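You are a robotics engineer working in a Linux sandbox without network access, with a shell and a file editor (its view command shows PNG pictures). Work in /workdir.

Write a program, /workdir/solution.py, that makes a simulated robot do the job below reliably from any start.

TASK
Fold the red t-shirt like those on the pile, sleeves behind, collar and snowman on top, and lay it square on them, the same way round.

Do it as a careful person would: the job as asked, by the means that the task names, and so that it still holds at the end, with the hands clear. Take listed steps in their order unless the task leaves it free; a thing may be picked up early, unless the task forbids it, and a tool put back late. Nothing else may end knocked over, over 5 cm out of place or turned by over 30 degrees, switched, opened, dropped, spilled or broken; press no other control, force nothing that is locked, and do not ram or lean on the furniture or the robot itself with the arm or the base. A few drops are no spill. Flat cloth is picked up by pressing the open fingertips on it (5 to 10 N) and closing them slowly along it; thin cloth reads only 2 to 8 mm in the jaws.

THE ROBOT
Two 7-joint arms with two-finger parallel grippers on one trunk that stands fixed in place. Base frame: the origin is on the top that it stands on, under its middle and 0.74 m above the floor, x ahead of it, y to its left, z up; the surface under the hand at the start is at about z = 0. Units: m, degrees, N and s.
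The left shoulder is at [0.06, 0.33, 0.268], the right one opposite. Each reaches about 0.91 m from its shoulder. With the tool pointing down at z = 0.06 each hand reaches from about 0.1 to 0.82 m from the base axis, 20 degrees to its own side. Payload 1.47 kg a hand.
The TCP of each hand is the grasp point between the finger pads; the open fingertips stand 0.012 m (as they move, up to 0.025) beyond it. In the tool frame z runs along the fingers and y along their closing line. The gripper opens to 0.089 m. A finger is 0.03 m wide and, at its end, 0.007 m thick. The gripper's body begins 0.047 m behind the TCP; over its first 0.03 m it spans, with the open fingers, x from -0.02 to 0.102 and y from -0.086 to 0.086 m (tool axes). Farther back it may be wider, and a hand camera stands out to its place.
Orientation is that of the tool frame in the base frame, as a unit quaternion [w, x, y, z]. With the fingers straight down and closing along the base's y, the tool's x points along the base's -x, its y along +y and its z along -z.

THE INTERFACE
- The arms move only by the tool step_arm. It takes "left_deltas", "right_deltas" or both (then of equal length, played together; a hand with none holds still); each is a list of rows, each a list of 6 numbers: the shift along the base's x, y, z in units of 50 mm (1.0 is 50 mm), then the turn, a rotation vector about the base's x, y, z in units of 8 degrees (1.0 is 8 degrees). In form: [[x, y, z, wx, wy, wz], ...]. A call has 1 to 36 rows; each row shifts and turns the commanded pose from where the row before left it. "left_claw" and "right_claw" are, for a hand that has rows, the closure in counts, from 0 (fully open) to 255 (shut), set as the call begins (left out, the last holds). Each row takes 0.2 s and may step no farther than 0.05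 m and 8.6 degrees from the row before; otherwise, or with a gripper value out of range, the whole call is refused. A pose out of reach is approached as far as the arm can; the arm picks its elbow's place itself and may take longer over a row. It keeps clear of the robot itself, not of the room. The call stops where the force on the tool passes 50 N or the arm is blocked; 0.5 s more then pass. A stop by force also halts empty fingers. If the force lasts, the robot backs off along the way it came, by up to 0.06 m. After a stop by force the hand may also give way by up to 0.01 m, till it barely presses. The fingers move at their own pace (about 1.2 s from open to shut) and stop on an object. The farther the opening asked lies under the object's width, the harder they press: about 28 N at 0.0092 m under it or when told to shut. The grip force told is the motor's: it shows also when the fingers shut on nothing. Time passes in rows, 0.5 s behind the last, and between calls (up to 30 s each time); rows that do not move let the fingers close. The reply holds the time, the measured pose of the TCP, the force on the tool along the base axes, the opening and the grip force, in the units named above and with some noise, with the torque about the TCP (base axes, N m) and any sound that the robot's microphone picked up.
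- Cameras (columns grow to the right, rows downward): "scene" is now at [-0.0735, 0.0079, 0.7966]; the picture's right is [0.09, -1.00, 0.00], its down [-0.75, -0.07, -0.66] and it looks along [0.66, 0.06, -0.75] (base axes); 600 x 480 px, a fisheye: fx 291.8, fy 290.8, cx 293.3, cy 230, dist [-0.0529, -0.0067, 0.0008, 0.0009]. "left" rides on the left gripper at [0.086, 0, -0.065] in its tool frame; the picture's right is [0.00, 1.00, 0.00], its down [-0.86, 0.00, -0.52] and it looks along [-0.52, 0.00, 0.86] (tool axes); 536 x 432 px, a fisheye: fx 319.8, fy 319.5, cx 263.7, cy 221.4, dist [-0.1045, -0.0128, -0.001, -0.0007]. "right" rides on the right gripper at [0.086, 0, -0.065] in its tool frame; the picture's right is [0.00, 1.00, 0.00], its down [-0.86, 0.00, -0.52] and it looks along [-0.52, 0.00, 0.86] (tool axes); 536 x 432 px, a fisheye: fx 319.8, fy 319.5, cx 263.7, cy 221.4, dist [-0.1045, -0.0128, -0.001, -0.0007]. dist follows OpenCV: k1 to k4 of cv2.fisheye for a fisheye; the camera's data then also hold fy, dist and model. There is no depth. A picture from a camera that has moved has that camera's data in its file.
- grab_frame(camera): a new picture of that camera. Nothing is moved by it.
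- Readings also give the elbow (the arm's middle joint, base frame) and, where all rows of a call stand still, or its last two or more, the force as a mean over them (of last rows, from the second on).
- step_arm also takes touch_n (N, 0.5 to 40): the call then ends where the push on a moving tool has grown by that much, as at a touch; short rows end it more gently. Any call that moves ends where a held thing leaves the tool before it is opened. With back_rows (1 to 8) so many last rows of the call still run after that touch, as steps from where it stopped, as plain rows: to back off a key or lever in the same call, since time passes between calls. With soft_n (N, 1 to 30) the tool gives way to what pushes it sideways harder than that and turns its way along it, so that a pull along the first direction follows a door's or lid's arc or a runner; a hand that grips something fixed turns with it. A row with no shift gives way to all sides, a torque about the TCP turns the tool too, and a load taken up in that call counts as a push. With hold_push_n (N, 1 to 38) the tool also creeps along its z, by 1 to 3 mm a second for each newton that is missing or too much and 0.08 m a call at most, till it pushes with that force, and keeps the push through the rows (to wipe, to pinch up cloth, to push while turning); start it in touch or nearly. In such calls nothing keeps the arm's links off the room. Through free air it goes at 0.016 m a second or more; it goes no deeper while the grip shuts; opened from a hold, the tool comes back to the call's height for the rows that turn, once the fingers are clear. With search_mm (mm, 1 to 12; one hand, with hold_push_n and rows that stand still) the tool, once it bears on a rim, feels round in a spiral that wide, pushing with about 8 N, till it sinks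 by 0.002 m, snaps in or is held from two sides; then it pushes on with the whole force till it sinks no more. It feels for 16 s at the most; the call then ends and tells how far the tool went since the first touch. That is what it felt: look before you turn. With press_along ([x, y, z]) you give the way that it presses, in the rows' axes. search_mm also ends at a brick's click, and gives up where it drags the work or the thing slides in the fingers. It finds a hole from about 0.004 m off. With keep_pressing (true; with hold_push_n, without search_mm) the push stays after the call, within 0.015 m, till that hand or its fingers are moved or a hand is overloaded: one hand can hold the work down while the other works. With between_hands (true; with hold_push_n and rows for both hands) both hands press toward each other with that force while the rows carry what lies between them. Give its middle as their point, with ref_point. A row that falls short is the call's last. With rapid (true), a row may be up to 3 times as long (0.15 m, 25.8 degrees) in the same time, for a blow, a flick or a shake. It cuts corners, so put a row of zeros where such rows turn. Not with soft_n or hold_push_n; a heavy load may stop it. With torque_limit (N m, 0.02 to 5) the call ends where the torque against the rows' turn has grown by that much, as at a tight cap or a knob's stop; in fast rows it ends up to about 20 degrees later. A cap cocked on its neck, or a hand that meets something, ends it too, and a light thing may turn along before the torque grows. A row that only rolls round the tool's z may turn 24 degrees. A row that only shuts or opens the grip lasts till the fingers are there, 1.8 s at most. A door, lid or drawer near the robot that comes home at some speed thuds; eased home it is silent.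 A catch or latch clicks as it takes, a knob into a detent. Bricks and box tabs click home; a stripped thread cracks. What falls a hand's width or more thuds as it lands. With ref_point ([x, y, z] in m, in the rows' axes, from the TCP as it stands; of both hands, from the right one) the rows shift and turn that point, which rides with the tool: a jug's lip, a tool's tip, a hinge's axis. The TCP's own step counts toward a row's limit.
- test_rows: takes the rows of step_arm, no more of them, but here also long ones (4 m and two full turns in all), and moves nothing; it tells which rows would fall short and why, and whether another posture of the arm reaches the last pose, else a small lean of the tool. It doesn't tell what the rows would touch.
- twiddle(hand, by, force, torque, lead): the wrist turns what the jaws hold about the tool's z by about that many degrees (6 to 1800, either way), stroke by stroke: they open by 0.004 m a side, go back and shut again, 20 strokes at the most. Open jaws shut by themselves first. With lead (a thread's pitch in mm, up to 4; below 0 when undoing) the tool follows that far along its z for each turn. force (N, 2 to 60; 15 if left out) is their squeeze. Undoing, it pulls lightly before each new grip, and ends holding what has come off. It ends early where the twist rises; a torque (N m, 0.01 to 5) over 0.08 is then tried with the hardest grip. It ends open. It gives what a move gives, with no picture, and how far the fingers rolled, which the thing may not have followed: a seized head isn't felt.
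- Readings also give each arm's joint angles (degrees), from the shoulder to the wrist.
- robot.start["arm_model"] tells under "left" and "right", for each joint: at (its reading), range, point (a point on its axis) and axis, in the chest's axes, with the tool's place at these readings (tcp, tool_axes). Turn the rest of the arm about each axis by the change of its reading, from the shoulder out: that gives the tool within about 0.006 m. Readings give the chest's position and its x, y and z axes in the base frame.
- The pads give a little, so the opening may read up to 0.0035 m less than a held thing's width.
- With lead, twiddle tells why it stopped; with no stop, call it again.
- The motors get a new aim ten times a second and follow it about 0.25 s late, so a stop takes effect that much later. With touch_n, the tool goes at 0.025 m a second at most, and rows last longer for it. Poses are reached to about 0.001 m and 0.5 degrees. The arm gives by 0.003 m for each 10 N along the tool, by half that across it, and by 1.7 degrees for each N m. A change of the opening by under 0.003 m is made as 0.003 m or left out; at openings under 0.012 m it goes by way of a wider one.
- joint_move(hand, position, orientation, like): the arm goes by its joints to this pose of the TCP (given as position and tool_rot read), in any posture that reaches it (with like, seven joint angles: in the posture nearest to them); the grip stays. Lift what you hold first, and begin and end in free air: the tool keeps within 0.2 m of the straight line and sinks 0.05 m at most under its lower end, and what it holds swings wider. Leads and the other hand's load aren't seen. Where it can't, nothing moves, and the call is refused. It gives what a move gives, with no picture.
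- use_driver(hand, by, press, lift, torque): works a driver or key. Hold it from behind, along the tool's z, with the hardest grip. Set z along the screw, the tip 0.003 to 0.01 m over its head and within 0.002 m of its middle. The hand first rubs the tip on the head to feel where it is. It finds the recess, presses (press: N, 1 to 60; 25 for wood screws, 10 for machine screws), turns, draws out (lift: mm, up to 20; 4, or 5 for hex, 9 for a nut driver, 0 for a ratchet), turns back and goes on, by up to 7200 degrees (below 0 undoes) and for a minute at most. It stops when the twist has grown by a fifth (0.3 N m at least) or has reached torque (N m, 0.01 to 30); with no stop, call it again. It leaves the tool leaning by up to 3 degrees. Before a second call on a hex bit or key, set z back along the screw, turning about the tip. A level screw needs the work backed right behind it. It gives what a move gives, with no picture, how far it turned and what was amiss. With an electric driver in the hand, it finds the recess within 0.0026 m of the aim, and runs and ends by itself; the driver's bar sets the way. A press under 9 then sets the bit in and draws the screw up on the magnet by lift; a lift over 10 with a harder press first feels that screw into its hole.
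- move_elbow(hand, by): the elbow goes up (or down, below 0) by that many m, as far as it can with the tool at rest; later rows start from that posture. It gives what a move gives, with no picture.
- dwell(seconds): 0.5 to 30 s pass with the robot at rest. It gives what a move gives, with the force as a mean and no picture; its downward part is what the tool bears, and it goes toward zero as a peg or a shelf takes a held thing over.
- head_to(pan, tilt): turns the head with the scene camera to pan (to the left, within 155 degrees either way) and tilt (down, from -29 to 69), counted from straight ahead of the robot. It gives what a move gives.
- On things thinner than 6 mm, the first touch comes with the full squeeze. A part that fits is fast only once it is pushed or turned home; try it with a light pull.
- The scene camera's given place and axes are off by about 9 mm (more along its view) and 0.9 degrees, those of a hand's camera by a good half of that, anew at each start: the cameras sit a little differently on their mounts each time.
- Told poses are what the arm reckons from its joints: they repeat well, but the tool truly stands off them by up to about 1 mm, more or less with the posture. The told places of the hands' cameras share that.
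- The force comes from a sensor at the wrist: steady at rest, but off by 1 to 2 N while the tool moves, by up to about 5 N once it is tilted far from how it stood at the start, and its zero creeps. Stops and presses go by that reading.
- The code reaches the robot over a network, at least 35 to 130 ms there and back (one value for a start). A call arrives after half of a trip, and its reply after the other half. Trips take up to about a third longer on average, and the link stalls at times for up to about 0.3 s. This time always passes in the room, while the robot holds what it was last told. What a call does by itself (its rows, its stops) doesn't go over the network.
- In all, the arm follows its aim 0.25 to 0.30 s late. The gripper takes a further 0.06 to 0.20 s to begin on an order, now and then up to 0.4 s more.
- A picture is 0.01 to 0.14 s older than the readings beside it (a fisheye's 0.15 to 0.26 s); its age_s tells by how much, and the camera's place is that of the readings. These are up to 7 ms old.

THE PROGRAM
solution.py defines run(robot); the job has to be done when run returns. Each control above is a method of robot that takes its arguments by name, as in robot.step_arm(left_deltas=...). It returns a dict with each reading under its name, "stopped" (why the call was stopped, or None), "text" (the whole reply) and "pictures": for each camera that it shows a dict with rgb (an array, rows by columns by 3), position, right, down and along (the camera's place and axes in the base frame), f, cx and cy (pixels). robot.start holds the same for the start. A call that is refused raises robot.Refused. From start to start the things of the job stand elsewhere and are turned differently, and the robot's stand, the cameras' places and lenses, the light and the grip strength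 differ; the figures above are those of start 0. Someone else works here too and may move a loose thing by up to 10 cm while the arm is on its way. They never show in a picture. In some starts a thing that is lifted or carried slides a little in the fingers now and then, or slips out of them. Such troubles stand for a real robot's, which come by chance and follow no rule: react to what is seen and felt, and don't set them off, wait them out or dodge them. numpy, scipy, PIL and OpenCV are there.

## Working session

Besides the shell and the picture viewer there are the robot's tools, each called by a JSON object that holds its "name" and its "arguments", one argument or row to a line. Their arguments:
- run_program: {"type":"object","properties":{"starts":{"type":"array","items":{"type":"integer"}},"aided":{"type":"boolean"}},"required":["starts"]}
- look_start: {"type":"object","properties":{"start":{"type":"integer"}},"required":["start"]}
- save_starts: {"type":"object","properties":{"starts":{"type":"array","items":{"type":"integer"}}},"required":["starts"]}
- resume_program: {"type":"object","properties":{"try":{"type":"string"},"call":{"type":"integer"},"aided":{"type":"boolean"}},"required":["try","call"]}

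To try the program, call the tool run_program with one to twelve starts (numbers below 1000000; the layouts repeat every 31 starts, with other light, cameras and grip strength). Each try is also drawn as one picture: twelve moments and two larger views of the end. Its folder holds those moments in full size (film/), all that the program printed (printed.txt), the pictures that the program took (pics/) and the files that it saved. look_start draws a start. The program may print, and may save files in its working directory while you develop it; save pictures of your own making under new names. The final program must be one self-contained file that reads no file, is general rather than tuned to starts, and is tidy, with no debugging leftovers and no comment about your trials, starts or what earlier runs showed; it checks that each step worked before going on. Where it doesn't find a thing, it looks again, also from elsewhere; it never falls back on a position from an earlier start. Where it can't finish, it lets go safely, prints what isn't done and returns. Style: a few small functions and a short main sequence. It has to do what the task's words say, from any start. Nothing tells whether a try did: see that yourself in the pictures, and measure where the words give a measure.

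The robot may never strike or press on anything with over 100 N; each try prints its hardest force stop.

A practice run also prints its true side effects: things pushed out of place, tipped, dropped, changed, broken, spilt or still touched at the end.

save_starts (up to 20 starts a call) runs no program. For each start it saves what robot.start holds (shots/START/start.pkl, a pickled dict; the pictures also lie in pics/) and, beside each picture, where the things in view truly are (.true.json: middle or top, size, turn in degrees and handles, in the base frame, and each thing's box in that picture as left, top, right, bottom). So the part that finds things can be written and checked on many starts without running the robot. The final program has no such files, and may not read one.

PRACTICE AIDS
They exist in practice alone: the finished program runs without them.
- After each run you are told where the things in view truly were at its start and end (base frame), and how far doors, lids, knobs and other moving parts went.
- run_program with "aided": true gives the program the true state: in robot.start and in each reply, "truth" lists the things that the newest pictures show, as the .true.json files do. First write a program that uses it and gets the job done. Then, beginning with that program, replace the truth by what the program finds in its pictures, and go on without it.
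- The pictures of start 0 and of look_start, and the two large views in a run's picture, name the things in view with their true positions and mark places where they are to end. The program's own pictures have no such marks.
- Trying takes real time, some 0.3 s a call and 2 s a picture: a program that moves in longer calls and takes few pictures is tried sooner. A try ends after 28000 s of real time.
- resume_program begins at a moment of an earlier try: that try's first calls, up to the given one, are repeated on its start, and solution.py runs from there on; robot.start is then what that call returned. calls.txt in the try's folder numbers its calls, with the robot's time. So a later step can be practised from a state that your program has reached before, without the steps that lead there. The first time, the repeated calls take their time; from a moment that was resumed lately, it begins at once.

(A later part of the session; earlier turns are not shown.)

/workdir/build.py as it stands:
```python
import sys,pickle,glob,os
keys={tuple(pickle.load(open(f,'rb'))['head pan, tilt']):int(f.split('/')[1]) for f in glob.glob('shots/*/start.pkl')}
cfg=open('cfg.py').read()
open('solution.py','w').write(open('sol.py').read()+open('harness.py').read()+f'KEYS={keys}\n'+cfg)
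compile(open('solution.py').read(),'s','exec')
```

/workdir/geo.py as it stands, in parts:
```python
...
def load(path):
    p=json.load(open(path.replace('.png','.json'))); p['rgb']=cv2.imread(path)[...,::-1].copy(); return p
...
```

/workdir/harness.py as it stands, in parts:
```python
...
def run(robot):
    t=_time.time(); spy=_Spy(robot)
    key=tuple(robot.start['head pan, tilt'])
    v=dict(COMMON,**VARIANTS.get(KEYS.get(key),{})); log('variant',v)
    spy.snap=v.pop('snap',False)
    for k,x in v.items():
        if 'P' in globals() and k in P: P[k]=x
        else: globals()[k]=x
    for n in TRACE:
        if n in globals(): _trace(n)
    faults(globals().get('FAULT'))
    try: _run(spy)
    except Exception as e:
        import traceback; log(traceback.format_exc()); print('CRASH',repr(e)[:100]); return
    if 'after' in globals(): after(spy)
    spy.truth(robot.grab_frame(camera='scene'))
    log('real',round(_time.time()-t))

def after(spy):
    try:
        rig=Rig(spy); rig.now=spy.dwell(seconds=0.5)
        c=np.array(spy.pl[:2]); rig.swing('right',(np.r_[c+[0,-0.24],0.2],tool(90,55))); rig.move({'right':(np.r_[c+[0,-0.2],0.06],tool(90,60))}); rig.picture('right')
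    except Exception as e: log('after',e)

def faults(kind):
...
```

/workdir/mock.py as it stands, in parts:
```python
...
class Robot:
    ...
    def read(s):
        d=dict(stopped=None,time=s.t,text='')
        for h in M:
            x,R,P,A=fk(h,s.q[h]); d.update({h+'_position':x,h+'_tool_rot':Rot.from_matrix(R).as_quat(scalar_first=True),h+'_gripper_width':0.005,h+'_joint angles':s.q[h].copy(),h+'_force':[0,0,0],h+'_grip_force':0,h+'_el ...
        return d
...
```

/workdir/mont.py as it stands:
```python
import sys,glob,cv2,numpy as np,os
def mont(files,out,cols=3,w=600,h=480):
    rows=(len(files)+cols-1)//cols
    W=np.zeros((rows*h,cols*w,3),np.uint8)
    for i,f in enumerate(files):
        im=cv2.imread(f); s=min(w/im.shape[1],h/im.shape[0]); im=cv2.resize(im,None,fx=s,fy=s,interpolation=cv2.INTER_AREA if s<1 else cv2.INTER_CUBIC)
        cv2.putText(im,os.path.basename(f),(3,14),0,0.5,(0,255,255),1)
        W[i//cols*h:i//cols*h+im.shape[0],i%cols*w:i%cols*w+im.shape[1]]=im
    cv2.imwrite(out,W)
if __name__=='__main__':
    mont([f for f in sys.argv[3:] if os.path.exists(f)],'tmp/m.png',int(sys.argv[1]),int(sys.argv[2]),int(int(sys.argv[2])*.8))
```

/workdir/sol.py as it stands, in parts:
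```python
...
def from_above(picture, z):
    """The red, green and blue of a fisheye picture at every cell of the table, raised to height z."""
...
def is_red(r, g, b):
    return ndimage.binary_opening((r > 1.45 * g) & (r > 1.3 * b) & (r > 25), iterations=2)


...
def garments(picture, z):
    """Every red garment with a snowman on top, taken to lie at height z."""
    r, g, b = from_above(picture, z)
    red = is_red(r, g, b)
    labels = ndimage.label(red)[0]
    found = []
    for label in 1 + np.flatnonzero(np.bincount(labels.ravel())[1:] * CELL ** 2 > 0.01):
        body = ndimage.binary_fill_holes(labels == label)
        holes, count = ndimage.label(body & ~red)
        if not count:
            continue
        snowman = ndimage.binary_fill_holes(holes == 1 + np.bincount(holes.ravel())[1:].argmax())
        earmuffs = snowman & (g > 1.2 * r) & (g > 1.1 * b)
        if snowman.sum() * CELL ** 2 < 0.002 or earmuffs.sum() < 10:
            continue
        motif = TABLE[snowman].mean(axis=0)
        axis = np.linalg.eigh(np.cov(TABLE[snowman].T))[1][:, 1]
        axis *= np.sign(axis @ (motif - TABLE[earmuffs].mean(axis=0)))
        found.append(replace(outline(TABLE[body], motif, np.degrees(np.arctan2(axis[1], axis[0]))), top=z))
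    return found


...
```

{"name": "save_starts", "arguments": {
  "starts": [32,33,34,35,36,37,38,39,40,41,42,43,44,45,46,47,48,49,50,51]
}}

```text
shots/32: start.pkl, pics/000_scene.true.json, pics/000_right.true.json, pics/000_left.true.json
shots/33: start.pkl, pics/000_scene.true.json, pics/000_right.true.json, pics/000_left.true.json
shots/34: start.pkl, pics/000_scene.true.json, pics/000_right.true.json, pics/000_left.true.json
shots/35: start.pkl, pics/000_scene.true.json, pics/000_right.true.json, pics/000_left.true.json
shots/36: start.pkl, pics/000_scene.true.json, pics/000_right.true.json, pics/000_left.true.json
shots/37: start.pkl, pics/000_scene.true.json, pics/000_right.true.json, pics/000_left.true.json
shots/38: start.pkl, pics/000_scene.true.json, pics/000_right.true.json, pics/000_left.true.json
shots/39: start.pkl, pics/000_scene.true.json, pics/000_right.true.json, pics/000_left.true.json
shots/40: start.pkl, pics/000_scene.true.json, pics/000_right.true.json, pics/000_left.true.json
shots/41: start.pkl, pics/000_scene.true.json, pics/000_right.true.json, pics/000_left.true.json
shots/42: start.pkl, pics/000_scene.true.json, pics/000_right.true.json, pics/000_left.true.json
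shots/43: start.pkl, pics/000_scene.true.json, pics/000_right.true.json, pics/000_left.true.json
shots/44: start.pkl, pics/000_scene.true.json, pics/000_right.true.json, pics/000_left.true.json
shots/45: start.pkl, pics/000_scene.true.json, pics/000_right.true.json, pics/000_left.true.json
shots/46: start.pkl, pics/000_scene.true.json, pics/000_right.true.json, pics/000_left.true.json
shots/47: start.pkl, pics/000_scene.true.json, pics/000_right.true.json, pics/000_left.true.json
shots/48: start.pkl, pics/000_scene.true.json, pics/000_right.true.json, pics/000_left.true.json
shots/49: start.pkl, pics/000_scene.true.json, pics/000_right.true.json, pics/000_left.true.json
shots/50: start.pkl, pics/000_scene.true.json, pics/000_right.true.json, pics/000_left.true.json
shots/51: start.pkl, pics/000_scene.true.json, pics/000_right.true.json, pics/000_left.true.json
```

```bash
cd /workdir && cat > col.py <<'E'
import pickle,sys,numpy as np,sol
from scipy import ndimage
rows={}
for n in range(int(sys.argv[1]),int(sys.argv[2])):
    try: s=pickle.load(open(f'shots/{n}/start.pkl','rb'))
    except FileNotFoundError: continue
    for cam in ('scene','left'):
        p=s['pictures'][cam]
        r,g,b=sol.from_above(p,0.003)
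        T=sol.TABLE; dy=0.05 if n%31==1 else 0
        body=(np.abs(T[...,0]-0.33)<0.09)&(np.abs(T[...,1]+0.025-dy)<0.12)
        red=sol.is_red(r,g,b)
        loose=body&(r>1.2*g)&(r>1.1*b)&(r>20); loose=ndimage.binary_erosion(loose,iterations=4)
        o=[]
        if loose.sum()>500: o+=[np.percentile((r/np.maximum(g,1))[loose],1),np.percentile((r/np.maximum(b,1))[loose],1),np.median(r[loose])]
        else: o+=[np.nan]*3
        near=(np.abs(T[...,0]-0.15)<0.07)&(np.abs(T[...,1]+0.035-dy)<0.07)
        ear=near&(g>1.2*r)&(g>1.1*b)&(g>30); o+=[ear.sum()]
        o+=[np.percentile((g/np.maximum(r,1))[ear],80),np.percentile((g/np.maximum(b,1))[ear],80)] if ear.sum() else [np.nan]*2
        white=near&(np.minimum(np.minimum(r,g),b)>0.6*np.maximum(np.maximum(r,g),b))&(r>=b*0.85)&(r>100)
        white=ndimage.binary_erosion(white,iterations=3)
        o+=[np.median((r/np.maximum(g,1))[white]),np.median((r/np.maximum(b,1))[white])] if white.sum()>100 else [np.nan]*2
        rows.setdefault(cam,[]).append([n]+o)
np.set_printoptions(precision=2,suppress=True,linewidth=150)
for cam,R in rows.items():
    R=np.array(R); print(cam,'n r/g r/b r ear g/r g/b w_r/g w_r/b'); print(np.nanmin(R,0)); print(np.nanmedian(R,0)); print(np.nanmax(R,0)); print(R[np.argsort(R[:,4])[:3]])
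E
python3 col.py 0 52 2>&1 | grep -v Warn
```

```text
scene n r/g r/b r ear g/r g/b w_r/g w_r/b
[  0.     2.3    2.08 134.78  62.     1.3    1.37   0.98   1.  ]
[ 25.5    2.55   2.45 172.7  142.     1.4    1.53   1.01   1.04]
[ 51.     2.88   3.08 204.98 235.     1.51   1.78   1.09   1.21]
[[ 44.     2.79   2.92 194.81  62.     1.3    1.65   1.     1.09]
 [ 23.     2.62   2.72 170.99  84.     1.3    1.62   1.01   1.07]
 [ 10.     2.68   2.77 159.95  91.     1.32   1.63   1.04   1.12]]
left n r/g r/b r ear g/r g/b w_r/g w_r/b
[  0.     2.27   2.07 154.93   0.     1.22   1.44   0.97   0.97]
[ 25.5    2.46   2.41 211.38   0.     1.22   1.44   1.     1.  ]
[ 51.     2.72   2.95 244.07   3.     1.22   1.44   1.01   1.  ]
[[  0.     2.38   2.49 206.93   0.      nan    nan    nan    nan]
 [  1.     2.29   2.1  221.87   0.      nan    nan   1.     1.  ]
 [  2.     2.36   2.24 216.79   0.      nan    nan    nan    nan]]
```

```bash
cd /workdir && sed -i 's/(g > 1.2 \* r) & (g > 1.1 \* b)/(g > 1.15 * r) \& (g > 1.1 * b)/' sol.py && grep -n earmuffs sol.py && python3 - <<'E'
s=open('harness.py').read()
s=s.replace("if 'after' in globals(): after(spy)","if 'truth' in robot.start: after(spy)")
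s=s.replace("    faults(globals().get('FAULT'))","    faults(globals().get('FAULT'))\n    if globals().get('NOREDO'): globals()['sides_are_neat']=lambda s,*a,**k:s.span<0.22")
open('harness.py','w').write(s)
E
cat > cfg.py <<'E'
COMMON=dict(NOREDO=1)
VARIANTS={**{n:dict(twist=8) for n in range(32,38)},**{n:dict(twist=15) for n in range(38,44)}}
TRACE=['nearest','measure_pile']
E
python3 build.py; grep -o 'KEYS=.*' solution.py | tr ',' '\n' | grep -c ':'
```

```text
138:        earmuffs = snowman & (g > 1.15 * r) & (g > 1.1 * b)
139:        if snowman.sum() * CELL ** 2 < 0.002 or earmuffs.sum() < 10:
143:        axis *= np.sign(axis @ (motif - TABLE[earmuffs].mean(axis=0)))
52
```

{"name": "run_program", "arguments": {
  "starts": [32,33,34,35,36,37,38,39,40,41,42,43],
  "aided": false
}}

```text
start 32: the program ran to its end; ended at 254 s after 201 calls; force stops 0; side effects: tee is still touched; picture: runs/022_start32/film.png
truly, at the start (base frame, m): red t-shirt middle [0.255, 0.02, 0.002], its own corners (two of the hem, then the upper outer ends) [[0.473, -0.113, 0.002], [0.446, 0.187, 0.003], [0.134, 0.24, 0.003], [0.174, -0.219, 0.003]], the middle of its top edge [0.076, 0.004, 0.002], 100% lying open; folded red t-shirt middle [0.25, 0.424, 0.051], turned 70.0 degrees; folded red t-shirt middle [0.256, 0.431, 0.03], turned 71.0 degrees; folded red t-shirt middle [0.25, 0.427, 0.01], turned 68.0 degrees; yarn peg middle [0.253, -0.47, 0.065], turned 90.0 degrees; yarn peg middle [0.197, -0.47, 0.065], turned 90.0 degrees
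truly, at the end (base frame, m): red t-shirt middle [0.098, 0.466, 0.032], its own corners (two of the hem, then the upper outer ends) [[0.125, 0.396, 0.001], [0.175, 0.481, 0.064], [0.121, 0.464, 0.049], [0.142, 0.491, 0.011]], the middle of its top edge [0.103, 0.463, 0.002], 22% lying open; yarn peg middle [0.253, -0.47, 0.065], turned 90.0 degrees; yarn peg middle [0.197, -0.47, 0.065], turned 90.0 degrees; yarn peg middle [0.253, -0.525, 0.065], turned 90.0 degrees; folded red t-shirt middle [0.25, 0.424, 0.051], turned 70.0 degrees; yarn peg middle [0.197, -0.525, 0.065], turned 90.0 degrees; folded red t-shirt middle [0.256, 0.431, 0.03], turned 71.0 degrees; folded red t-shirt middle [0.25, 0.427, 0.01], turned 68.0 degrees; peg block middle [0.225, -0.54, 0.015], turned 90.0 degrees; swift arm middle [0.37, -0.58, 0.008], turned 90.0 degrees
Trouble: the shirt or the pile has been moved
Trouble: joint_move was refused: it found no way there; nothing moved
Trouble: joint_move was refused: it found no way there; nothing moved
Trouble: joint_move was refused: it found no way there; nothing moved
Trouble: joint_move was refused: it found no way there; nothing moved
Trouble: joint_move was refused: it found no way there; nothing moved
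Trouble: joint_move was refused: it found no way there; nothing moved
Not done: the shirt does not lie folded on the pile.

start 33: the program ran to its end; ended at 128 s after 74 calls; force stops 0; side effects: none; picture: runs/022_start33/film.png
truly, at the start (base frame, m): red t-shirt middle [0.255, -0.03, 0.002], its own corners (two of the hem, then the upper outer ends) [[0.473, -0.163, 0.002], [0.446, 0.137, 0.003], [0.134, 0.19, 0.003], [0.174, -0.269, 0.003]], the middle of its top edge [0.076, -0.046, 0.002], 100% lying open; folded red t-shirt middle [0.281, 0.327, 0.051], turned 79.0 degrees; folded red t-shirt middle [0.284, 0.334, 0.03], turned 80.0 degrees; yarn peg middle [0.253, -0.52, 0.065], turned 90.0 degrees; folded red t-shirt middle [0.278, 0.329, 0.01], turned 78.0 degrees; yarn peg middle [0.253, -0.575, 0.065], turned 90.0 degrees; yarn peg middle [0.197, -0.52, 0.065], turned 90.0 degrees; swift arm middle [0.37, -0.63, 0.008], turned 90.0 degrees; yarn peg middle [0.197, -0.575, 0.065], turned 90.0 degrees
truly, at the end (base frame, m): red t-shirt middle [0.283, 0.329, 0.074], its own corners (two of the hem, then the upper outer ends) [[0.192, 0.317, 0.073], [0.206, 0.399, 0.07], [0.23, 0.318, 0.068], [0.231, 0.361, 0.07]], the middle of its top edge [0.183, 0.341, 0.067], 29% lying open; folded red t-shirt middle [0.281, 0.327, 0.051], turned 79.0 degrees; yarn peg middle [0.253, -0.52, 0.065], turned 90.0 degrees; folded red t-shirt middle [0.284, 0.334, 0.03], turned 80.0 degrees; yarn peg middle [0.197, -0.52, 0.065], turned 90.0 degrees; folded red t-shirt middle [0.278, 0.329, 0.01], turned 78.0 degrees; yarn peg middle [0.253, -0.575, 0.065], turned 90.0 degrees; yarn peg middle [0.197, -0.575, 0.065], turned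 90.0 degrees; peg block middle [0.225, -0.59, 0.015], turned 90.0 degrees; swift arm middle [0.37, -0.63, 0.008], turned 90.0 degrees
Done: the shirt lies folded on the pile.

start 34: the program ran to its end; ended at 126 s after 74 calls; force stops 0; side effects: none; picture: runs/022_start34/film.png
truly, at the start (base frame, m): red t-shirt middle [0.255, -0.03, 0.002], its own corners (two of the hem, then the upper outer ends) [[0.473, -0.163, 0.002], [0.446, 0.137, 0.003], [0.134, 0.19, 0.003], [0.174, -0.269, 0.003]], the middle of its top edge [0.076, -0.046, 0.002], 100% lying open; yarn peg middle [0.253, -0.52, 0.065], turned 90.0 degrees; folded red t-shirt middle [0.285, 0.364, 0.051], turned 90.0 degrees; yarn peg middle [0.197, -0.52, 0.065], turned 90.0 degrees; folded red t-shirt middle [0.285, 0.37, 0.03], turned 91.0 degrees; yarn peg middle [0.253, -0.575, 0.065], turned 90.0 degrees; folded red t-shirt middle [0.28, 0.364, 0.01], turned 88.0 degrees; yarn peg middle [0.197, -0.575, 0.065], turned 90.0 degrees
truly, at the end (base frame, m): red t-shirt middle [0.293, 0.364, 0.075], its own corners (two of the hem, then the upper outer ends) [[0.213, 0.327, 0.078], [0.206, 0.391, 0.071], [0.254, 0.361, 0.068], [0.247, 0.395, 0.08]], the middle of its top edge [0.195, 0.359, 0.066], 28% lying open; folded red t-shirt middle [0.285, 0.364, 0.051], turned 90.0 degrees; yarn peg middle [0.253, -0.52, 0.065], turned 90.0 degrees; folded red t-shirt middle [0.285, 0.37, 0.03], turned 91.0 degrees; yarn peg middle [0.197, -0.52, 0.065], turned 90.0 degrees; folded red t-shirt middle [0.28, 0.364, 0.01], turned 88.0 degrees; yarn peg middle [0.253, -0.575, 0.065], turned 90.0 degrees; yarn peg middle [0.197, -0.575, 0.065], turned 90.0 degrees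; peg block middle [0.225, -0.59, 0.015], turned 90.0 degrees; swift arm middle [0.37, -0.63, 0.008], turned 90.0 degrees
Done: the shirt lies folded on the pile.

start 35: the program ran to its end; ended at 140 s after 74 calls; force stops 0; side effects: none; picture: runs/022_start35/film.png
truly, at the start (base frame, m): red t-shirt middle [0.255, -0.03, 0.002], its own corners (two of the hem, then the upper outer ends) [[0.473, -0.163, 0.002], [0.446, 0.137, 0.003], [0.134, 0.19, 0.003], [0.174, -0.269, 0.003]], the middle of its top edge [0.076, -0.046, 0.002], 100% lying open; folded red t-shirt middle [0.309, 0.38, 0.051], turned 96.0 degrees; folded red t-shirt middle [0.309, 0.384, 0.03], turned 97.0 degrees; folded red t-shirt middle [0.304, 0.377, 0.01], turned 94.0 degrees; yarn peg middle [0.253, -0.52, 0.065], turned 90.0 degrees
truly, at the end (base frame, m): red t-shirt middle [0.31, 0.379, 0.073], its own corners (two of the hem, then the upper outer ends) [[0.223, 0.302, 0.067], [0.214, 0.436, 0.072], [0.255, 0.4, 0.066], [0.265, 0.392, 0.073]], the middle of its top edge [0.215, 0.356, 0.067], 31% lying open; folded red t-shirt middle [0.309, 0.38, 0.051], turned 96.0 degrees; yarn peg middle [0.253, -0.52, 0.065], turned 90.0 degrees; folded red t-shirt middle [0.309, 0.384, 0.03], turned 97.0 degrees; yarn peg middle [0.197, -0.52, 0.065], turned 90.0 degrees; folded red t-shirt middle [0.304, 0.377, 0.01], turned 94.0 degrees; yarn peg middle [0.253, -0.575, 0.065], turned 90.0 degrees; yarn peg middle [0.197, -0.575, 0.065], turned 90.0 degrees; peg block middle [0.225, -0.59, 0.015], turned 90.0 degrees; swift arm middle [0.37, -0.63, 0.008], turned 90.0 degrees
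Not done: the shirt lies folded on the pile, but is out of square by 3.4 cm.

start 36: the program ran to its end; ended at 128 s after 74 calls; force stops 0; side effects: none; picture: runs/022_start36/film.png
truly, at the start (base frame, m): red t-shirt middle [0.255, -0.03, 0.002], its own corners (two of the hem, then the upper outer ends) [[0.473, -0.163, 0.002], [0.446, 0.137, 0.003], [0.134, 0.19, 0.003], [0.174, -0.269, 0.003]], the middle of its top edge [0.076, -0.046, 0.002], 100% lying open; folded red t-shirt middle [0.314, 0.307, 0.051], turned 64.0 degrees; folded red t-shirt middle [0.322, 0.313, 0.03], turned 65.0 degrees; folded red t-shirt middle [0.315, 0.31, 0.01], turned 62.0 degrees; yarn peg middle [0.253, -0.52, 0.065], turned 90.0 degrees; yarn peg middle [0.197, -0.52, 0.065], turned 90.0 degrees; yarn peg middle [0.253, -0.575, 0.065], turned 90.0 degrees
truly, at the end (base frame, m): red t-shirt middle [0.322, 0.306, 0.074], its own corners (two of the hem, then the upper outer ends) [[0.217, 0.303, 0.066], [0.253, 0.357, 0.07], [0.28, 0.329, 0.066], [0.311, 0.362, 0.074]], the middle of its top edge [0.23, 0.345, 0.063], 28% lying open; folded red t-shirt middle [0.314, 0.307, 0.051], turned 64.0 degrees; yarn peg middle [0.253, -0.52, 0.065], turned 90.0 degrees; folded red t-shirt middle [0.322, 0.313, 0.03], turned 65.0 degrees; yarn peg middle [0.197, -0.52, 0.065], turned 90.0 degrees; folded red t-shirt middle [0.315, 0.31, 0.01], turned 62.0 degrees; yarn peg middle [0.253, -0.575, 0.065], turned 90.0 degrees; yarn peg middle [0.197, -0.575, 0.065], turned 90.0 degrees; peg block middle [0.225, -0.59, 0.015], turned 90.0 degrees; swift arm middle [0.37, -0.63, 0.008], turned 90.0 degrees
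Done: the shirt lies folded on the pile.

start 37: the program ran to its end; ended at 134 s after 74 calls; force stops 0; side effects: none; picture: runs/022_start37/film.png
truly, at the start (base frame, m): red t-shirt middle [0.255, -0.03, 0.002], its own corners (two of the hem, then the upper outer ends) [[0.473, -0.163, 0.002], [0.446, 0.137, 0.003], [0.134, 0.19, 0.003], [0.174, -0.269, 0.003]], the middle of its top edge [0.076, -0.046, 0.002], 100% lying open; folded red t-shirt middle [0.364, 0.334, 0.051], turned 88.0 degrees; folded red t-shirt middle [0.365, 0.341, 0.03], turned 89.0 degrees; folded red t-shirt middle [0.36, 0.335, 0.01], turned 86.0 degrees; yarn peg middle [0.253, -0.52, 0.065], turned 90.0 degrees
truly, at the end (base frame, m): red t-shirt middle [0.37, 0.335, 0.074], its own corners (two of the hem, then the upper outer ends) [[0.28, 0.294, 0.069], [0.286, 0.355, 0.07], [0.314, 0.324, 0.066], [0.321, 0.353, 0.075]], the middle of its top edge [0.272, 0.336, 0.063], 29% lying open; folded red t-shirt middle [0.364, 0.334, 0.051], turned 88.0 degrees; yarn peg middle [0.253, -0.52, 0.065], turned 90.0 degrees; folded red t-shirt middle [0.365, 0.341, 0.03], turned 89.0 degrees; yarn peg middle [0.197, -0.52, 0.065], turned 90.0 degrees; folded red t-shirt middle [0.36, 0.335, 0.01], turned 86.0 degrees; yarn peg middle [0.253, -0.575, 0.065], turned 90.0 degrees; yarn peg middle [0.197, -0.575, 0.065], turned 90.0 degrees; peg block middle [0.225, -0.59, 0.015], turned 90.0 degrees; swift arm middle [0.37, -0.63, 0.008], turned 90.0 degrees
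Done: the shirt lies folded on the pile.

start 38: the program ran to its end; ended at 127 s after 74 calls; force stops 0; side effects: none; picture: runs/022_start38/film.png
truly, at the start (base frame, m): red t-shirt middle [0.255, -0.03, 0.002], its own corners (two of the hem, then the upper outer ends) [[0.473, -0.163, 0.002], [0.446, 0.137, 0.003], [0.134, 0.19, 0.003], [0.174, -0.269, 0.003]], the middle of its top edge [0.076, -0.046, 0.002], 100% lying open; folded red t-shirt middle [0.322, 0.289, 0.051], turned 83.0 degrees; folded red t-shirt middle [0.325, 0.296, 0.03], turned 84.0 degrees; folded red t-shirt middle [0.319, 0.29, 0.01], turned 81.0 degrees; yarn peg middle [0.253, -0.52, 0.065], turned 90.0 degrees; yarn peg middle [0.197, -0.52, 0.065], turned 90.0 degrees; yarn peg middle [0.253, -0.575, 0.065], turned 90.0 degrees
truly, at the end (base frame, m): red t-shirt middle [0.328, 0.292, 0.073], its own corners (two of the hem, then the upper outer ends) [[0.223, 0.253, 0.067], [0.243, 0.323, 0.07], [0.287, 0.293, 0.066], [0.307, 0.346, 0.078]], the middle of its top edge [0.229, 0.306, 0.068], 27% lying open; folded red t-shirt middle [0.322, 0.289, 0.051], turned 83.0 degrees; yarn peg middle [0.253, -0.52, 0.065], turned 90.0 degrees; folded red t-shirt middle [0.325, 0.296, 0.03], turned 84.0 degrees; yarn peg middle [0.197, -0.52, 0.065], turned 90.0 degrees; folded red t-shirt middle [0.319, 0.29, 0.01], turned 81.0 degrees; yarn peg middle [0.253, -0.575, 0.065], turned 90.0 degrees; yarn peg middle [0.197, -0.575, 0.065], turned 90.0 degrees; peg block middle [0.225, -0.59, 0.015], turned 90.0 degrees; swift arm middle [0.37, -0.63, 0.008], turned 90.0 degrees
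Done: the shirt lies folded on the pile.

start 39: the program ran to its end; ended at 137 s after 74 calls; force stops 0; side effects: none; picture: runs/022_start39/film.png
truly, at the start (base frame, m): red t-shirt middle [0.255, -0.03, 0.002], its own corners (two of the hem, then the upper outer ends) [[0.473, -0.163, 0.002], [0.446, 0.137, 0.003], [0.134, 0.19, 0.003], [0.174, -0.269, 0.003]], the middle of its top edge [0.076, -0.046, 0.002], 100% lying open; folded red t-shirt middle [0.293, 0.384, 0.051], turned 88.0 degrees; folded red t-shirt middle [0.293, 0.391, 0.03], turned 89.0 degrees; folded red t-shirt middle [0.288, 0.385, 0.01], turned 87.0 degrees; yarn peg middle [0.253, -0.52, 0.065], turned 90.0 degrees; yarn peg middle [0.197, -0.52, 0.065], turned 90.0 degrees
truly, at the end (base frame, m): red t-shirt middle [0.292, 0.38, 0.073], its own corners (two of the hem, then the upper outer ends) [[0.202, 0.344, 0.068], [0.212, 0.426, 0.071], [0.249, 0.375, 0.067], [0.209, 0.36, 0.068]], the middle of its top edge [0.189, 0.39, 0.065], 31% lying open; folded red t-shirt middle [0.293, 0.384, 0.051], turned 88.0 degrees; yarn peg middle [0.253, -0.52, 0.065], turned 90.0 degrees; folded red t-shirt middle [0.293, 0.391, 0.03], turned 89.0 degrees; yarn peg middle [0.197, -0.52, 0.065], turned 90.0 degrees; folded red t-shirt middle [0.288, 0.385, 0.01], turned 87.0 degrees; yarn peg middle [0.253, -0.575, 0.065], turned 90.0 degrees; yarn peg middle [0.197, -0.575, 0.065], turned 90.0 degrees; peg block middle [0.225, -0.59, 0.015], turned 90.0 degrees; swift arm middle [0.37, -0.63, 0.008], turned 90.0 degrees
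Not done: the shirt lies folded on the pile, but is out of square by 2.9 cm.

start 40: the program ran to its end; ended at 129 s after 74 calls; force stops 0; side effects: none; picture: runs/022_start40/film.png
truly, at the start (base frame, m): red t-shirt middle [0.255, -0.03, 0.002], its own corners (two of the hem, then the upper outer ends) [[0.473, -0.163, 0.002], [0.446, 0.137, 0.003], [0.134, 0.19, 0.003], [0.174, -0.269, 0.003]], the middle of its top edge [0.076, -0.046, 0.002], 100% lying open; folded red t-shirt middle [0.318, 0.307, 0.051], turned 115.0 degrees; folded red t-shirt middle [0.317, 0.313, 0.03], turned 116.0 degrees; folded red t-shirt middle [0.314, 0.304, 0.01], turned 113.0 degrees; yarn peg middle [0.253, -0.52, 0.065], turned 90.0 degrees; yarn peg middle [0.197, -0.52, 0.065], turned 90.0 degrees; yarn peg middle [0.253, -0.575, 0.065], turned 90.0 degrees
truly, at the end (base frame, m): red t-shirt middle [0.324, 0.312, 0.074], its own corners (two of the hem, then the upper outer ends) [[0.26, 0.242, 0.074], [0.24, 0.286, 0.071], [0.29, 0.287, 0.068], [0.271, 0.336, 0.075]], the middle of its top edge [0.234, 0.269, 0.07], 28% lying open; folded red t-shirt middle [0.318, 0.307, 0.051], turned 115.0 degrees; yarn peg middle [0.253, -0.52, 0.065], turned 90.0 degrees; folded red t-shirt middle [0.317, 0.313, 0.03], turned 116.0 degrees; yarn peg middle [0.197, -0.52, 0.065], turned 90.0 degrees; folded red t-shirt middle [0.314, 0.304, 0.01], turned 113.0 degrees; yarn peg middle [0.253, -0.575, 0.065], turned 90.0 degrees; yarn peg middle [0.197, -0.575, 0.065], turned 90.0 degrees; peg block middle [0.225, -0.59, 0.015], turned 90.0 degrees; swift arm middle [0.37, -0.63, 0.008], turned 90.0 degrees
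Done: the shirt lies folded on the pile.

start 41: the program ran to its end; ended at 133 s after 74 calls; force stops 0; side effects: none; picture: runs/022_start41/film.png
truly, at the start (base frame, m): red t-shirt middle [0.255, -0.03, 0.002], its own corners (two of the hem, then the upper outer ends) [[0.473, -0.163, 0.002], [0.446, 0.137, 0.003], [0.134, 0.19, 0.003], [0.174, -0.269, 0.003]], the middle of its top edge [0.076, -0.046, 0.002], 100% lying open; folded red t-shirt middle [0.337, 0.364, 0.051], turned 66.0 degrees; folded red t-shirt middle [0.344, 0.37, 0.03], turned 67.0 degrees; folded red t-shirt middle [0.337, 0.367, 0.01], turned 64.0 degrees; yarn peg middle [0.253, -0.52, 0.065], turned 90.0 degrees
truly, at the end (base frame, m): red t-shirt middle [0.344, 0.364, 0.073], its own corners (two of the hem, then the upper outer ends) [[0.237, 0.352, 0.068], [0.275, 0.433, 0.069], [0.305, 0.362, 0.066], [0.335, 0.424, 0.076]], the middle of its top edge [0.252, 0.407, 0.066], 29% lying open; folded red t-shirt middle [0.337, 0.364, 0.051], turned 66.0 degrees; yarn peg middle [0.253, -0.52, 0.065], turned 90.0 degrees; folded red t-shirt middle [0.344, 0.37, 0.03], turned 67.0 degrees; yarn peg middle [0.197, -0.52, 0.065], turned 90.0 degrees; folded red t-shirt middle [0.337, 0.367, 0.01], turned 64.0 degrees; yarn peg middle [0.253, -0.575, 0.065], turned 90.0 degrees; yarn peg middle [0.197, -0.575, 0.065], turned 90.0 degrees; peg block middle [0.225, -0.59, 0.015], turned 90.0 degrees; swift arm middle [0.37, -0.63, 0.008], turned 90.0 degrees
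Done: the shirt lies folded on the pile.

start 42: the program ran to its end; ended at 132 s after 74 calls; force stops 0; side effects: none; picture: runs/022_start42/film.png
truly, at the start (base frame, m): red t-shirt middle [0.255, -0.03, 0.002], its own corners (two of the hem, then the upper outer ends) [[0.473, -0.163, 0.002], [0.446, 0.137, 0.003], [0.134, 0.19, 0.003], [0.174, -0.269, 0.003]], the middle of its top edge [0.076, -0.046, 0.002], 100% lying open; folded red t-shirt middle [0.315, 0.356, 0.051], turned 89.0 degrees; folded red t-shirt middle [0.316, 0.363, 0.03], turned 90.0 degrees; folded red t-shirt middle [0.311, 0.357, 0.01], turned 88.0 degrees; yarn peg middle [0.253, -0.52, 0.065], turned 90.0 degrees; yarn peg middle [0.197, -0.52, 0.065], turned 90.0 degrees; yarn peg middle [0.253, -0.575, 0.065], turned 90.0 degrees
truly, at the end (base frame, m): red t-shirt middle [0.32, 0.359, 0.074], its own corners (two of the hem, then the upper outer ends) [[0.232, 0.327, 0.068], [0.238, 0.393, 0.073], [0.269, 0.345, 0.07], [0.265, 0.378, 0.077]], the middle of its top edge [0.219, 0.356, 0.065], 28% lying open; folded red t-shirt middle [0.315, 0.356, 0.051], turned 89.0 degrees; yarn peg middle [0.253, -0.52, 0.065], turned 90.0 degrees; folded red t-shirt middle [0.316, 0.363, 0.03], turned 90.0 degrees; yarn peg middle [0.197, -0.52, 0.065], turned 90.0 degrees; folded red t-shirt middle [0.311, 0.357, 0.01], turned 88.0 degrees; yarn peg middle [0.253, -0.575, 0.065], turned 90.0 degrees; yarn peg middle [0.197, -0.575, 0.065], turned 90.0 degrees; peg block middle [0.225, -0.59, 0.015], turned 90.0 degrees; swift arm middle [0.37, -0.63, 0.008], turned 90.0 degrees
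Done: the shirt lies folded on the pile.

start 43: the program ran to its end; ended at 131 s after 74 calls; force stops 0; side effects: none; picture: runs/022_start43/film.png
truly, at the start (base frame, m): red t-shirt middle [0.255, -0.03, 0.002], its own corners (two of the hem, then the upper outer ends) [[0.473, -0.163, 0.002], [0.446, 0.137, 0.003], [0.134, 0.19, 0.003], [0.174, -0.269, 0.003]], the middle of its top edge [0.076, -0.046, 0.002], 100% lying open; folded red t-shirt middle [0.369, 0.286, 0.051], turned 94.0 degrees; folded red t-shirt middle [0.369, 0.289, 0.03], turned 95.0 degrees; folded red t-shirt middle [0.364, 0.285, 0.01], turned 93.0 degrees; yarn peg middle [0.253, -0.52, 0.065], turned 90.0 degrees; yarn peg middle [0.197, -0.52, 0.065], turned 90.0 degrees; yarn peg middle [0.253, -0.575, 0.065], turned 90.0 degrees
truly, at the end (base frame, m): red t-shirt middle [0.372, 0.293, 0.074], its own corners (two of the hem, then the upper outer ends) [[0.284, 0.216, 0.067], [0.282, 0.317, 0.067], [0.328, 0.279, 0.065], [0.335, 0.336, 0.075]], the middle of its top edge [0.278, 0.293, 0.063], 28% lying open; folded red t-shirt middle [0.369, 0.286, 0.051], turned 94.0 degrees; yarn peg middle [0.253, -0.52, 0.065], turned 90.0 degrees; folded red t-shirt middle [0.369, 0.289, 0.03], turned 95.0 degrees; yarn peg middle [0.197, -0.52, 0.065], turned 90.0 degrees; folded red t-shirt middle [0.364, 0.285, 0.01], turned 93.0 degrees; yarn peg middle [0.253, -0.575, 0.065], turned 90.0 degrees; yarn peg middle [0.197, -0.575, 0.065], turned 90.0 degrees; peg block middle [0.225, -0.59, 0.015], turned 90.0 degrees; swift arm middle [0.37, -0.63, 0.008], turned 90.0 degrees
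Done: the shirt lies folded on the pile.
```

```bash
cd /workdir; cut -c1-230 runs/022_start32/log.txt | grep -v 'top=0.05\|head_to' | sed -n 22,62p; for n in 33 34 35 36 37 38 39 40 41 42 43; do echo $n $(grep 'top=0.012' runs/022_start$n/log.txt | cut -c11-) '|' $(grep measure_pile runs/022_start$n/log.txt | tail -1| cut -c16-); done
```

```text
31 step_arm t=51.0  | l [0.442,-0.012,0.115] Fx-1.3 Fz-0.4 w0.0036 g28.1 q[48,13,-4,123,-10,38,57] | r [0.114,-0.046,0.117] Fx1.3 Fz-0.5 w0.0036 g27.8 q[69,-19,2,155,17,54,46]
32 step_arm t=53.8  | l [0.448,-0.019,0.347] Fx-1.2 Fz-0.5 w0.0036 g28.1 q[47,2,-2,97,-7,74,47] | r [0.118,-0.019,0.347] Fx1.5 Fz-0.5 w0.0036 g27.7 q[67,-26,2,122,14,92,60]
33 step_arm t=57.8  | l [0.449,0.133,0.169] Fx-1.7 Fz-0.6 w0.0036 g27.5 q[38,-8,-9,138,-10,41,35] | r [0.118,0.132,0.17] Fx1.8 Fz-0.2 w0.0036 g28.0 q[70,7,7,118,15,61,61]
34 step_arm t=62.1  | l [0.448,-0.06,0.046] Fx-1.8 Fz-1.3 w0.0036 g28.1 q[56,42,-2,88,-26,71,65] | r [0.118,-0.059,0.045] Fx1.8 Fz0.0 w0.0036 g27.5 q[68,-14,2,168,43,29,23]
35 step_arm t=63.8  | l [0.448,-0.059,0.046] Fx-0.4 Fz-1.3 w0.0295 g0.1 q[56,42,-2,88,-26,71,65] | r [0.118,-0.059,0.045] Fx0.3 Fz0.1 w0.0295 g0.0 q[69,-14,2,168,44,29,22]
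36 step_arm t=65.7  | l [0.449,-0.059,0.161] Fx0.1 Fz-0.2 w0.0295 g0.1 q[44,15,3,112,-11,47,54] | r [0.118,-0.059,0.16] Fx-0.1 Fz0.0 w0.0295 g0.1 q[61,-28,7,154,18,63,49]
38 joint_move t=68.8  | l [0.449,-0.059,0.16] Fx0.1 Fz-0.4 w0.0295 g0.2 q[44,15,3,112,-11,47,54] | r [0.36,-0.3,0.27] Fx0.2 Fz0.0 w0.0295 g0.0 q[6,-35,0,141,0,74,6]
39 joint_move t=71.0  | l [0.42,0.08,0.33] Fx0.3 Fz-0.1 w0.0295 g0.0 q[39,-8,-4,109,0,79,125] | r [0.36,-0.3,0.27] Fx0.3 Fz0.0 w0.0295 g0.0 q[6,-35,0,141,0,74,6]
40 step_arm t=72.6  | l [0.42,0.08,0.33] Fx0.1 Fz-0.2 w0.0888 g0.1 q[39,-8,-4,109,0,79,125] | r [0.36,-0.3,0.27] Fx0.2 Fz-0.1 w0.0883 g0.2 q[6,-35,0,141,0,74,6]
42 joint_move t=74.4  | l [0.288,0.273,0.355] Fx-1.0 Fz-0.2 w0.0888 g0.0 q[7,-27,14,120,-7,110,104] | r [0.36,-0.3,0.27] Fx0.3 Fz0.1 w0.0883 g0.1 q[6,-35,0,141,0,74,6]
45 joint_move t=76.9  | l [0.278,0.403,0.355] Fx-0.4 Fz-0.5 w0.0888 g0.0 q[-10,-34,9,128,-16,105,82] | r [0.36,-0.3,0.27] Fx0.3 Fz-0.1 w0.0883 g0.0 q[6,-35,0,141,0,74,6]
48 joint_move t=81.3  | l [0.27,-0.049,0.39] Fx-0.4 Fz-0.8 w0.0888 g0.0 q[65,9,1,78,-9,112,154] | r [0.36,-0.3,0.27] Fx0.2 Fz-0.1 w0.0883 g0.1 q[6,-35,0,141,0,74,6]
   nearest c=[0.271, 0.008] yaw=0.8 L=0.383 W=0.155 span=0.159 rag=0.002 motif=[-0.08, -0.001] top=0.012
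51 joint_move t=85.1  | l [0.278,0.128,0.16] Fx0.1 Fz0.2 w0.0888 g0.0 q[39,-33,1,159,6,50,128] | r [0.36,-0.3,0.27] Fx0.2 Fz-0.1 w0.0883 g0.1 q[6,-35,0,141,0,74,6]
52 joint_move t=86.9  | l [0.278,0.128,0.16] Fx0.0 Fz-0.1 w0.0888 g0.0 q[39,-33,1,159,6,50,128] | r [0.28,-0.05,0.159] Fx0.2 Fz0.1 w0.0883 g0.1 q[52,-22,-3,153,8,42,-47]
53 step_arm t=88.9  | l [0.278,0.068,0.04] Fx0.0 Fz0.2 w0.0468 g0.0 q[42,-2,8,158,10,21,131] | r [0.281,-0.054,0.038] Fx0.4 Fz0.0 w0.0475 g0.0 q[72,-1,-18,159,57,13,-92]
55 step_arm t=91.5  | l [0.279,0.068,0.027] Fx-0.7 Fz8.8 w0.0473 g1.3 q[42,0,8,158,10,18,131] | r [0.281,-0.054,0.031] Fx0.3 Fz5.1 w0.0475 g0.4 q[72,1,-17,158,62,12,-96]
56 step_arm t=93.5  | l [0.279,0.068,0.029] Fx0.0 Fz6.8 w0.006 g19.6 q[42,0,8,159,10,18,132] | r [0.281,-0.053,0.032] Fx0.3 Fz5.6 w0.0072 g19.1 q[72,1,-17,158,62,12,-96]
57 step_arm t=96.9  | l [0.278,0.07,0.266] Fx-0.1 Fz-0.5 w0.006 g18.7 q[40,-30,6,139,7,68,134] | r [0.279,-0.061,0.261] Fx0.4 Fz-0.7 w0.0067 g19.2 q[47,-42,-8,156,26,48,-65]
58 step_arm t=101.8  | l [0.186,0.517,0.268] Fx-0.7 Fz0.2 w0.0055 g18.4 q[22,-23,-39,135,-34,116,66] | r [0.141,0.396,0.266] Fx0.9 Fz-0.7 w0.0065 g17.3 q[73,30,3,89,75,41,-31]
60 step_arm t=103.2  | l [0.186,0.492,0.269] Fx-0.4 Fz0.2 w0.0055 g18.4 q[23,-24,-36,136,-31,117,69] | r [0.14,0.381,0.265] Fx0.5 Fz-0.4 w0.0065 g17.3 q[72,27,4,93,77,40,-33]
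    ! right hand out of reach, approached as far as the arm can: row 2 (row 2: the arm would meet the other arm; short by 0.011 m and 0.0 degrees)
61 step_arm t=104.4  | l [0.186,0.492,0.269] Fx-0.4 Fz0.4 w0.0295 g0.0 q[23,-24,-36,136,-31,117,69] | r [0.141,0.382,0.266] Fx0.4 Fz-0.2 w0.0293 g0.1 q[72,27,4,93,77,40,-33]
62 step_arm t=105.2  | l [0.186,0.492,0.269] Fx-0.5 Fz0.4 w0.0295 g0.1 q[23,-24,-36,136,-31,117,69] | r [0.141,0.381,0.266] Fx0.4 Fz-0.2 w0.0293 g0.1 q[72,27,4,93,77,40,-33]
64 joint_move t=108.6  | l [0.186,0.492,0.269] Fx-0.5 Fz0.5 w0.0295 g0.0 q[23,-24,-36,136,-31,117,69] | r [0.36,-0.3,0.27] Fx0.2 Fz-0.3 w0.0293 g0.1 q[6,-35,0,141,0,74,6]
65 joint_move t=110.4  | l [0.42,0.079,0.33] Fx0.1 Fz-0.2 w0.0295 g0.0 q[38,-8,-3,108,-1,79,125] | r [0.36,-0.3,0.27] Fx0.3 Fz-0.2 w0.0293 g0.1 q[6,-35,0,141,0,74,6]
66 step_arm t=112.0  | l [0.42,0.08,0.33] Fx0.1 Fz-0.2 w0.0888 g0.0 q[38,-8,-3,109,0,79,125] | r [0.36,-0.3,0.27] Fx0.2 Fz0.0 w0.0888 g0.0 q[6,-35,0,141,0,74,6]
68 joint_move t=113.7  | l [0.288,0.273,0.355] Fx-0.5 Fz-0.5 w0.0888 g0.0 q[7,-27,14,120,-7,110,104] | r [0.36,-0.3,0.27] Fx0.2 Fz-0.1 w0.0888 g0.1 q[6,-35,0,141,0,74,6]
71 joint_move t=116.1  | l [0.279,0.404,0.355] Fx-0.3 Fz-0.5 w0.0888 g0.2 q[-10,-35,9,128,-16,105,82] | r [0.36,-0.3,0.27] Fx0.3 Fz-0.2 w0.0888 g0.1 q[6,-35,0,141,0,74,6]
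   measure_pile c=[0.189, 0.445] yaw=-15.7 L=0.317 W=0.170 span=0.179 rag=0.006 motif=[0.081, -0.002] top=0.060
74 joint_move t=120.4  | l [0.276,-0.059,0.372] Fx-0.1 Fz-0.6 w0.0888 g0.0 q[65,19,-8,68,4,118,146] | r [0.36,-0.3,0.27] Fx0.2 Fz0.0 w0.0888 g0.1 q[6,-35,0,141,0,74,6]
77 joint_move t=123.7  | l [0.307,0.242,0.372] Fx-0.4 Fz-0.6 w0.0888 g0.0 q[13,-23,13,114,-8,110,110] | r [0.36,-0.3,0.27] Fx0.2 Fz-0.2 w0.0888 g0.0 q[6,-35,0,141,0,74,6]
80 joint_move t=126.4  | l [0.307,0.362,0.372] Fx-0.2 Fz-0.6 w0.0888 g0.0 q[-1,-31,8,122,-15,105,91] | r [0.36,-0.3,0.27] Fx0.3 Fz-0.1 w0.0888 g0.0 q[6,-35,0,141,0,74,6]
83 joint_move REFUSED it found no way there; nothing moved
84 step_arm t=129.5  | l [0.307,0.362,0.372] Fx-0.2 Fz-0.6 w0.0293 g0.0 q[0,-31,8,122,-15,105,91] | r [0.36,-0.3,0.27] Fx0.3 Fz-0.1 w0.0295 g0.0 q[6,-35,0,141,0,74,6]
85 step_arm t=130.3  | l [0.307,0.362,0.372] Fx-0.3 Fz-0.4 w0.0293 g0.0 q[0,-31,8,122,-15,105,91] | r [0.36,-0.3,0.27] Fx0.2 Fz-0.1 w0.0295 g0.0 q[6,-35,0,141,0,74,6]
87 joint_move t=132.2  | l [0.307,0.362,0.372] Fx-0.1 Fz-0.5 w0.0293 g0.0 q[0,-31,8,122,-15,105,91] | r [0.36,-0.3,0.27] Fx0.3 Fz-0.1 w0.0295 g0.1 q[6,-35,0,141,0,74,6]
88 joint_move t=133.8  | l [0.42,0.08,0.33] Fx0.1 Fz-0.5 w0.0293 g0.0 q[34,-8,1,109,0,79,125] | r [0.36,-0.3,0.27] Fx0.3 Fz-0.1 w0.0295 g0.1 q[6,-35,0,141,0,74,6]
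89 step_arm t=135.6  | l [0.42,0.08,0.33] Fx0.1 Fz-0.2 w0.0888 g0.1 q[34,-8,1,109,0,79,125] | r [0.36,-0.3,0.27] Fx0.2 Fz0.0 w0.0888 g0.1 q[6,-35,0,141,0,74,6]
91 joint_move t=137.3  | l [0.288,0.274,0.354] Fx0.0 Fz-0.2 w0.0888 g0.1 q[7,-27,14,120,-7,110,104] | r [0.36,-0.3,0.27] Fx0.2 Fz0.0 w0.0888 g0.1 q[6,-35,0,141,0,74,6]
94 joint_move t=139.7  | l [0.278,0.404,0.355] Fx-0.3 Fz-0.4 w0.0888 g0.1 q[-10,-35,9,128,-16,105,82] | r [0.36,-0.3,0.27] Fx0.2 Fz-0.1 w0.0888 g0.1 q[6,-35,0,141,0,74,6]
33 c=[0.271, 0.011] yaw=0.3 L=0.390 W=0.156 span=0.160 rag=0.003 motif=[-0.077, -0.001] top=0.012 | c=[0.274, 0.329] yaw=-8.3 L=0.207 W=0.162 span=0.190 rag=0.017 motif=[0.016, -0.003] top=0.085
34 c=[0.271, 0.011] yaw=0.8 L=0.389 W=0.161 span=0.164 rag=0.002 motif=[-0.079, 0.003] top=0.012 | c=[0.288, 0.364] yaw=1.5 L=0.197 W=0.161 span=0.178 rag=0.011 motif=[0.009, -0.001] top=0.089
35 c=[0.273, 0.016] yaw=0.0 L=0.385 W=0.166 span=0.172 rag=0.003 motif=[-0.076, -0.01] top=0.012 | c=[0.3, 0.378] yaw=9.4 L=0.203 W=0.180 span=0.208 rag=0.014 motif=[0.019, -0.009] top=0.079
36 c=[0.275, 0.011] yaw=2.3 L=0.387 W=0.157 span=0.162 rag=0.003 motif=[-0.078, 0.002] top=0.012 | c=[0.316, 0.308] yaw=-25.9 L=0.199 W=0.162 span=0.178 rag=0.010 motif=[0.012, -0.002] top=0.084
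37 c=[0.271, 0.012] yaw=0.6 L=0.386 W=0.157 span=0.161 rag=0.003 motif=[-0.08, 0.001] top=0.012 | c=[0.365, 0.337] yaw=-2.7 L=0.196 W=0.159 span=0.191 rag=0.018 motif=[0.01, -0.002] top=0.086
38 c=[0.272, 0.011] yaw=1.0 L=0.387 W=0.165 span=0.171 rag=0.006 motif=[-0.078, 0.002] top=0.012 | c=[0.317, 0.294] yaw=-8.1 L=0.201 W=0.161 span=0.170 rag=0.005 motif=[0.014, -0.0] top=0.085
39 c=[0.272, 0.014] yaw=2.1 L=0.386 W=0.165 span=0.169 rag=0.002 motif=[-0.078, -0.004] top=0.012 | c=[0.283, 0.382] yaw=3.2 L=0.209 W=0.174 span=0.200 rag=0.014 motif=[0.018, -0.002] top=0.083
40 c=[0.273, 0.011] yaw=1.4 L=0.388 W=0.163 span=0.167 rag=0.004 motif=[-0.08, 0.002] top=0.012 | c=[0.315, 0.308] yaw=26.2 L=0.199 W=0.159 span=0.169 rag=0.006 motif=[0.012, 0.002] top=0.090
41 c=[0.274, 0.012] yaw=2.4 L=0.385 W=0.164 span=0.172 rag=0.004 motif=[-0.079, 0.0] top=0.012 | c=[0.331, 0.368] yaw=-24.1 L=0.204 W=0.165 span=0.178 rag=0.009 motif=[0.015, -0.001] top=0.086
42 c=[0.274, 0.011] yaw=1.9 L=0.387 W=0.160 span=0.164 rag=0.002 motif=[-0.079, -0.0] top=0.012 | c=[0.309, 0.356] yaw=2.0 L=0.200 W=0.165 span=0.184 rag=0.012 motif=[0.014, -0.002] top=0.087
43 c=[0.273, 0.009] yaw=1.0 L=0.386 W=0.159 span=0.167 rag=0.007 motif=[-0.079, 0.003] top=0.012 | c=[0.367, 0.293] yaw=1.4 L=0.193 W=0.155 span=0.189 rag=0.021 motif=[0.009, 0.002] top=0.086
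```

View /workdir/runs/022_start32/film.png

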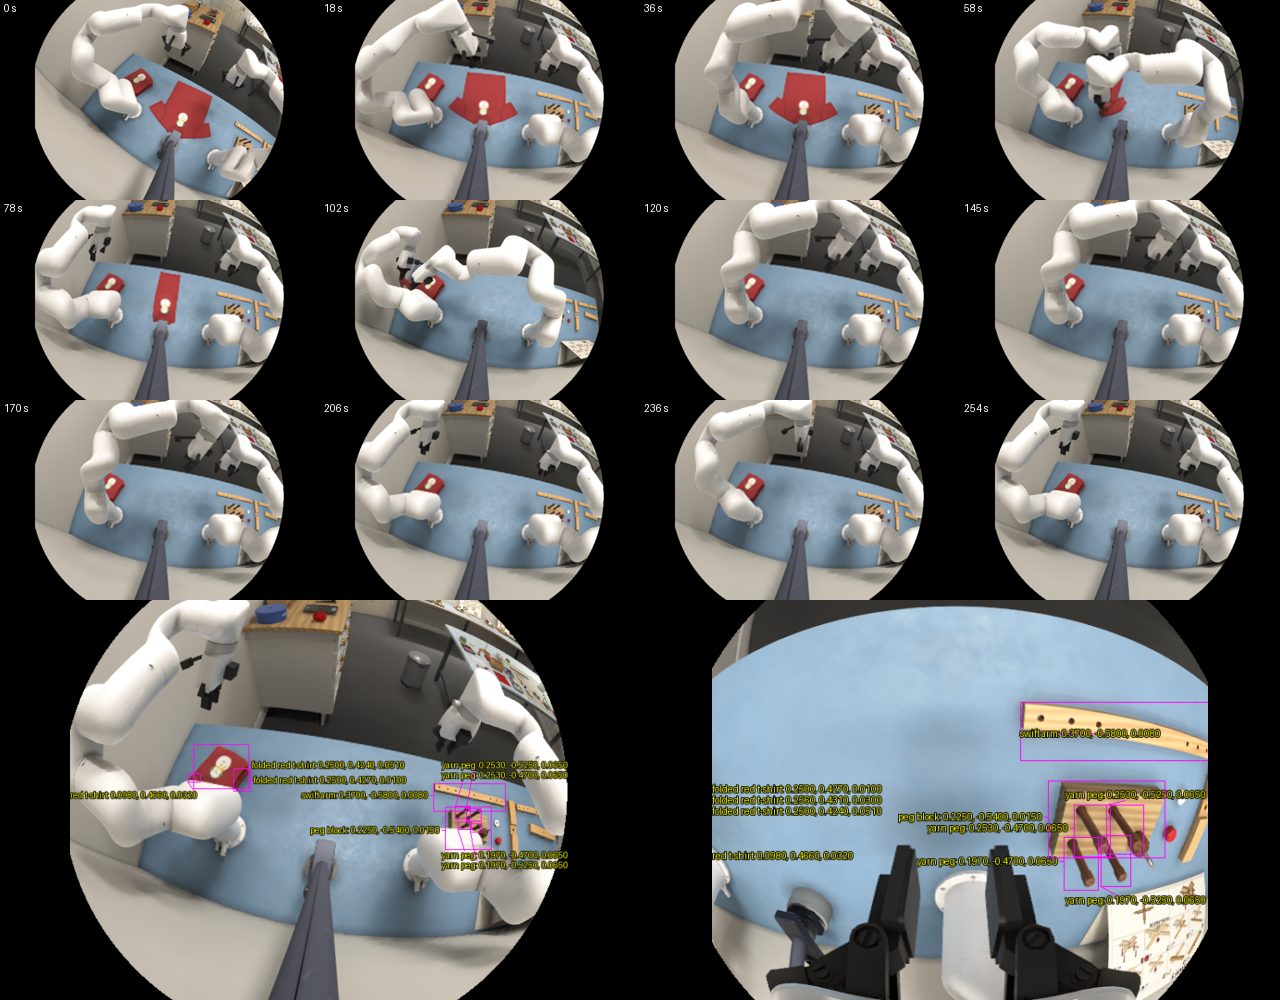

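```bash
cd /workdir && python3 ev.py 022 >/dev/null; ls runs/022_start32/pics | grep scene.png; python3 mont.py 2 600 runs/022_start32/pics/0{41,59}_scene.png 2>&1 | tail -1
```

```text
000_scene.png
007_scene.png
035_scene.png
052_scene.png
067_scene.png
073_scene.png
082_scene.png
108_scene.png
134_scene.png
159_scene.png
184_scene.png
209_scene.png
229_scene.png
Traceback (most recent call last):
  File "/workdir/ev.py", line 19, in <module>
    k=[i for i,l in enumerate(L) if l is st[-1]][0]; t={k:json.loads(v) for k,v in (w.split('=') for w in [l for l in L[:k] if l.startswith('   T ')][-1].split()[1:])}
                                                                                                          ~~~~~~~~~~~~~~~~~~~~~~~~~~~~~~~~~~~~~~~~~~~^^^^
IndexError: list index out of range
```

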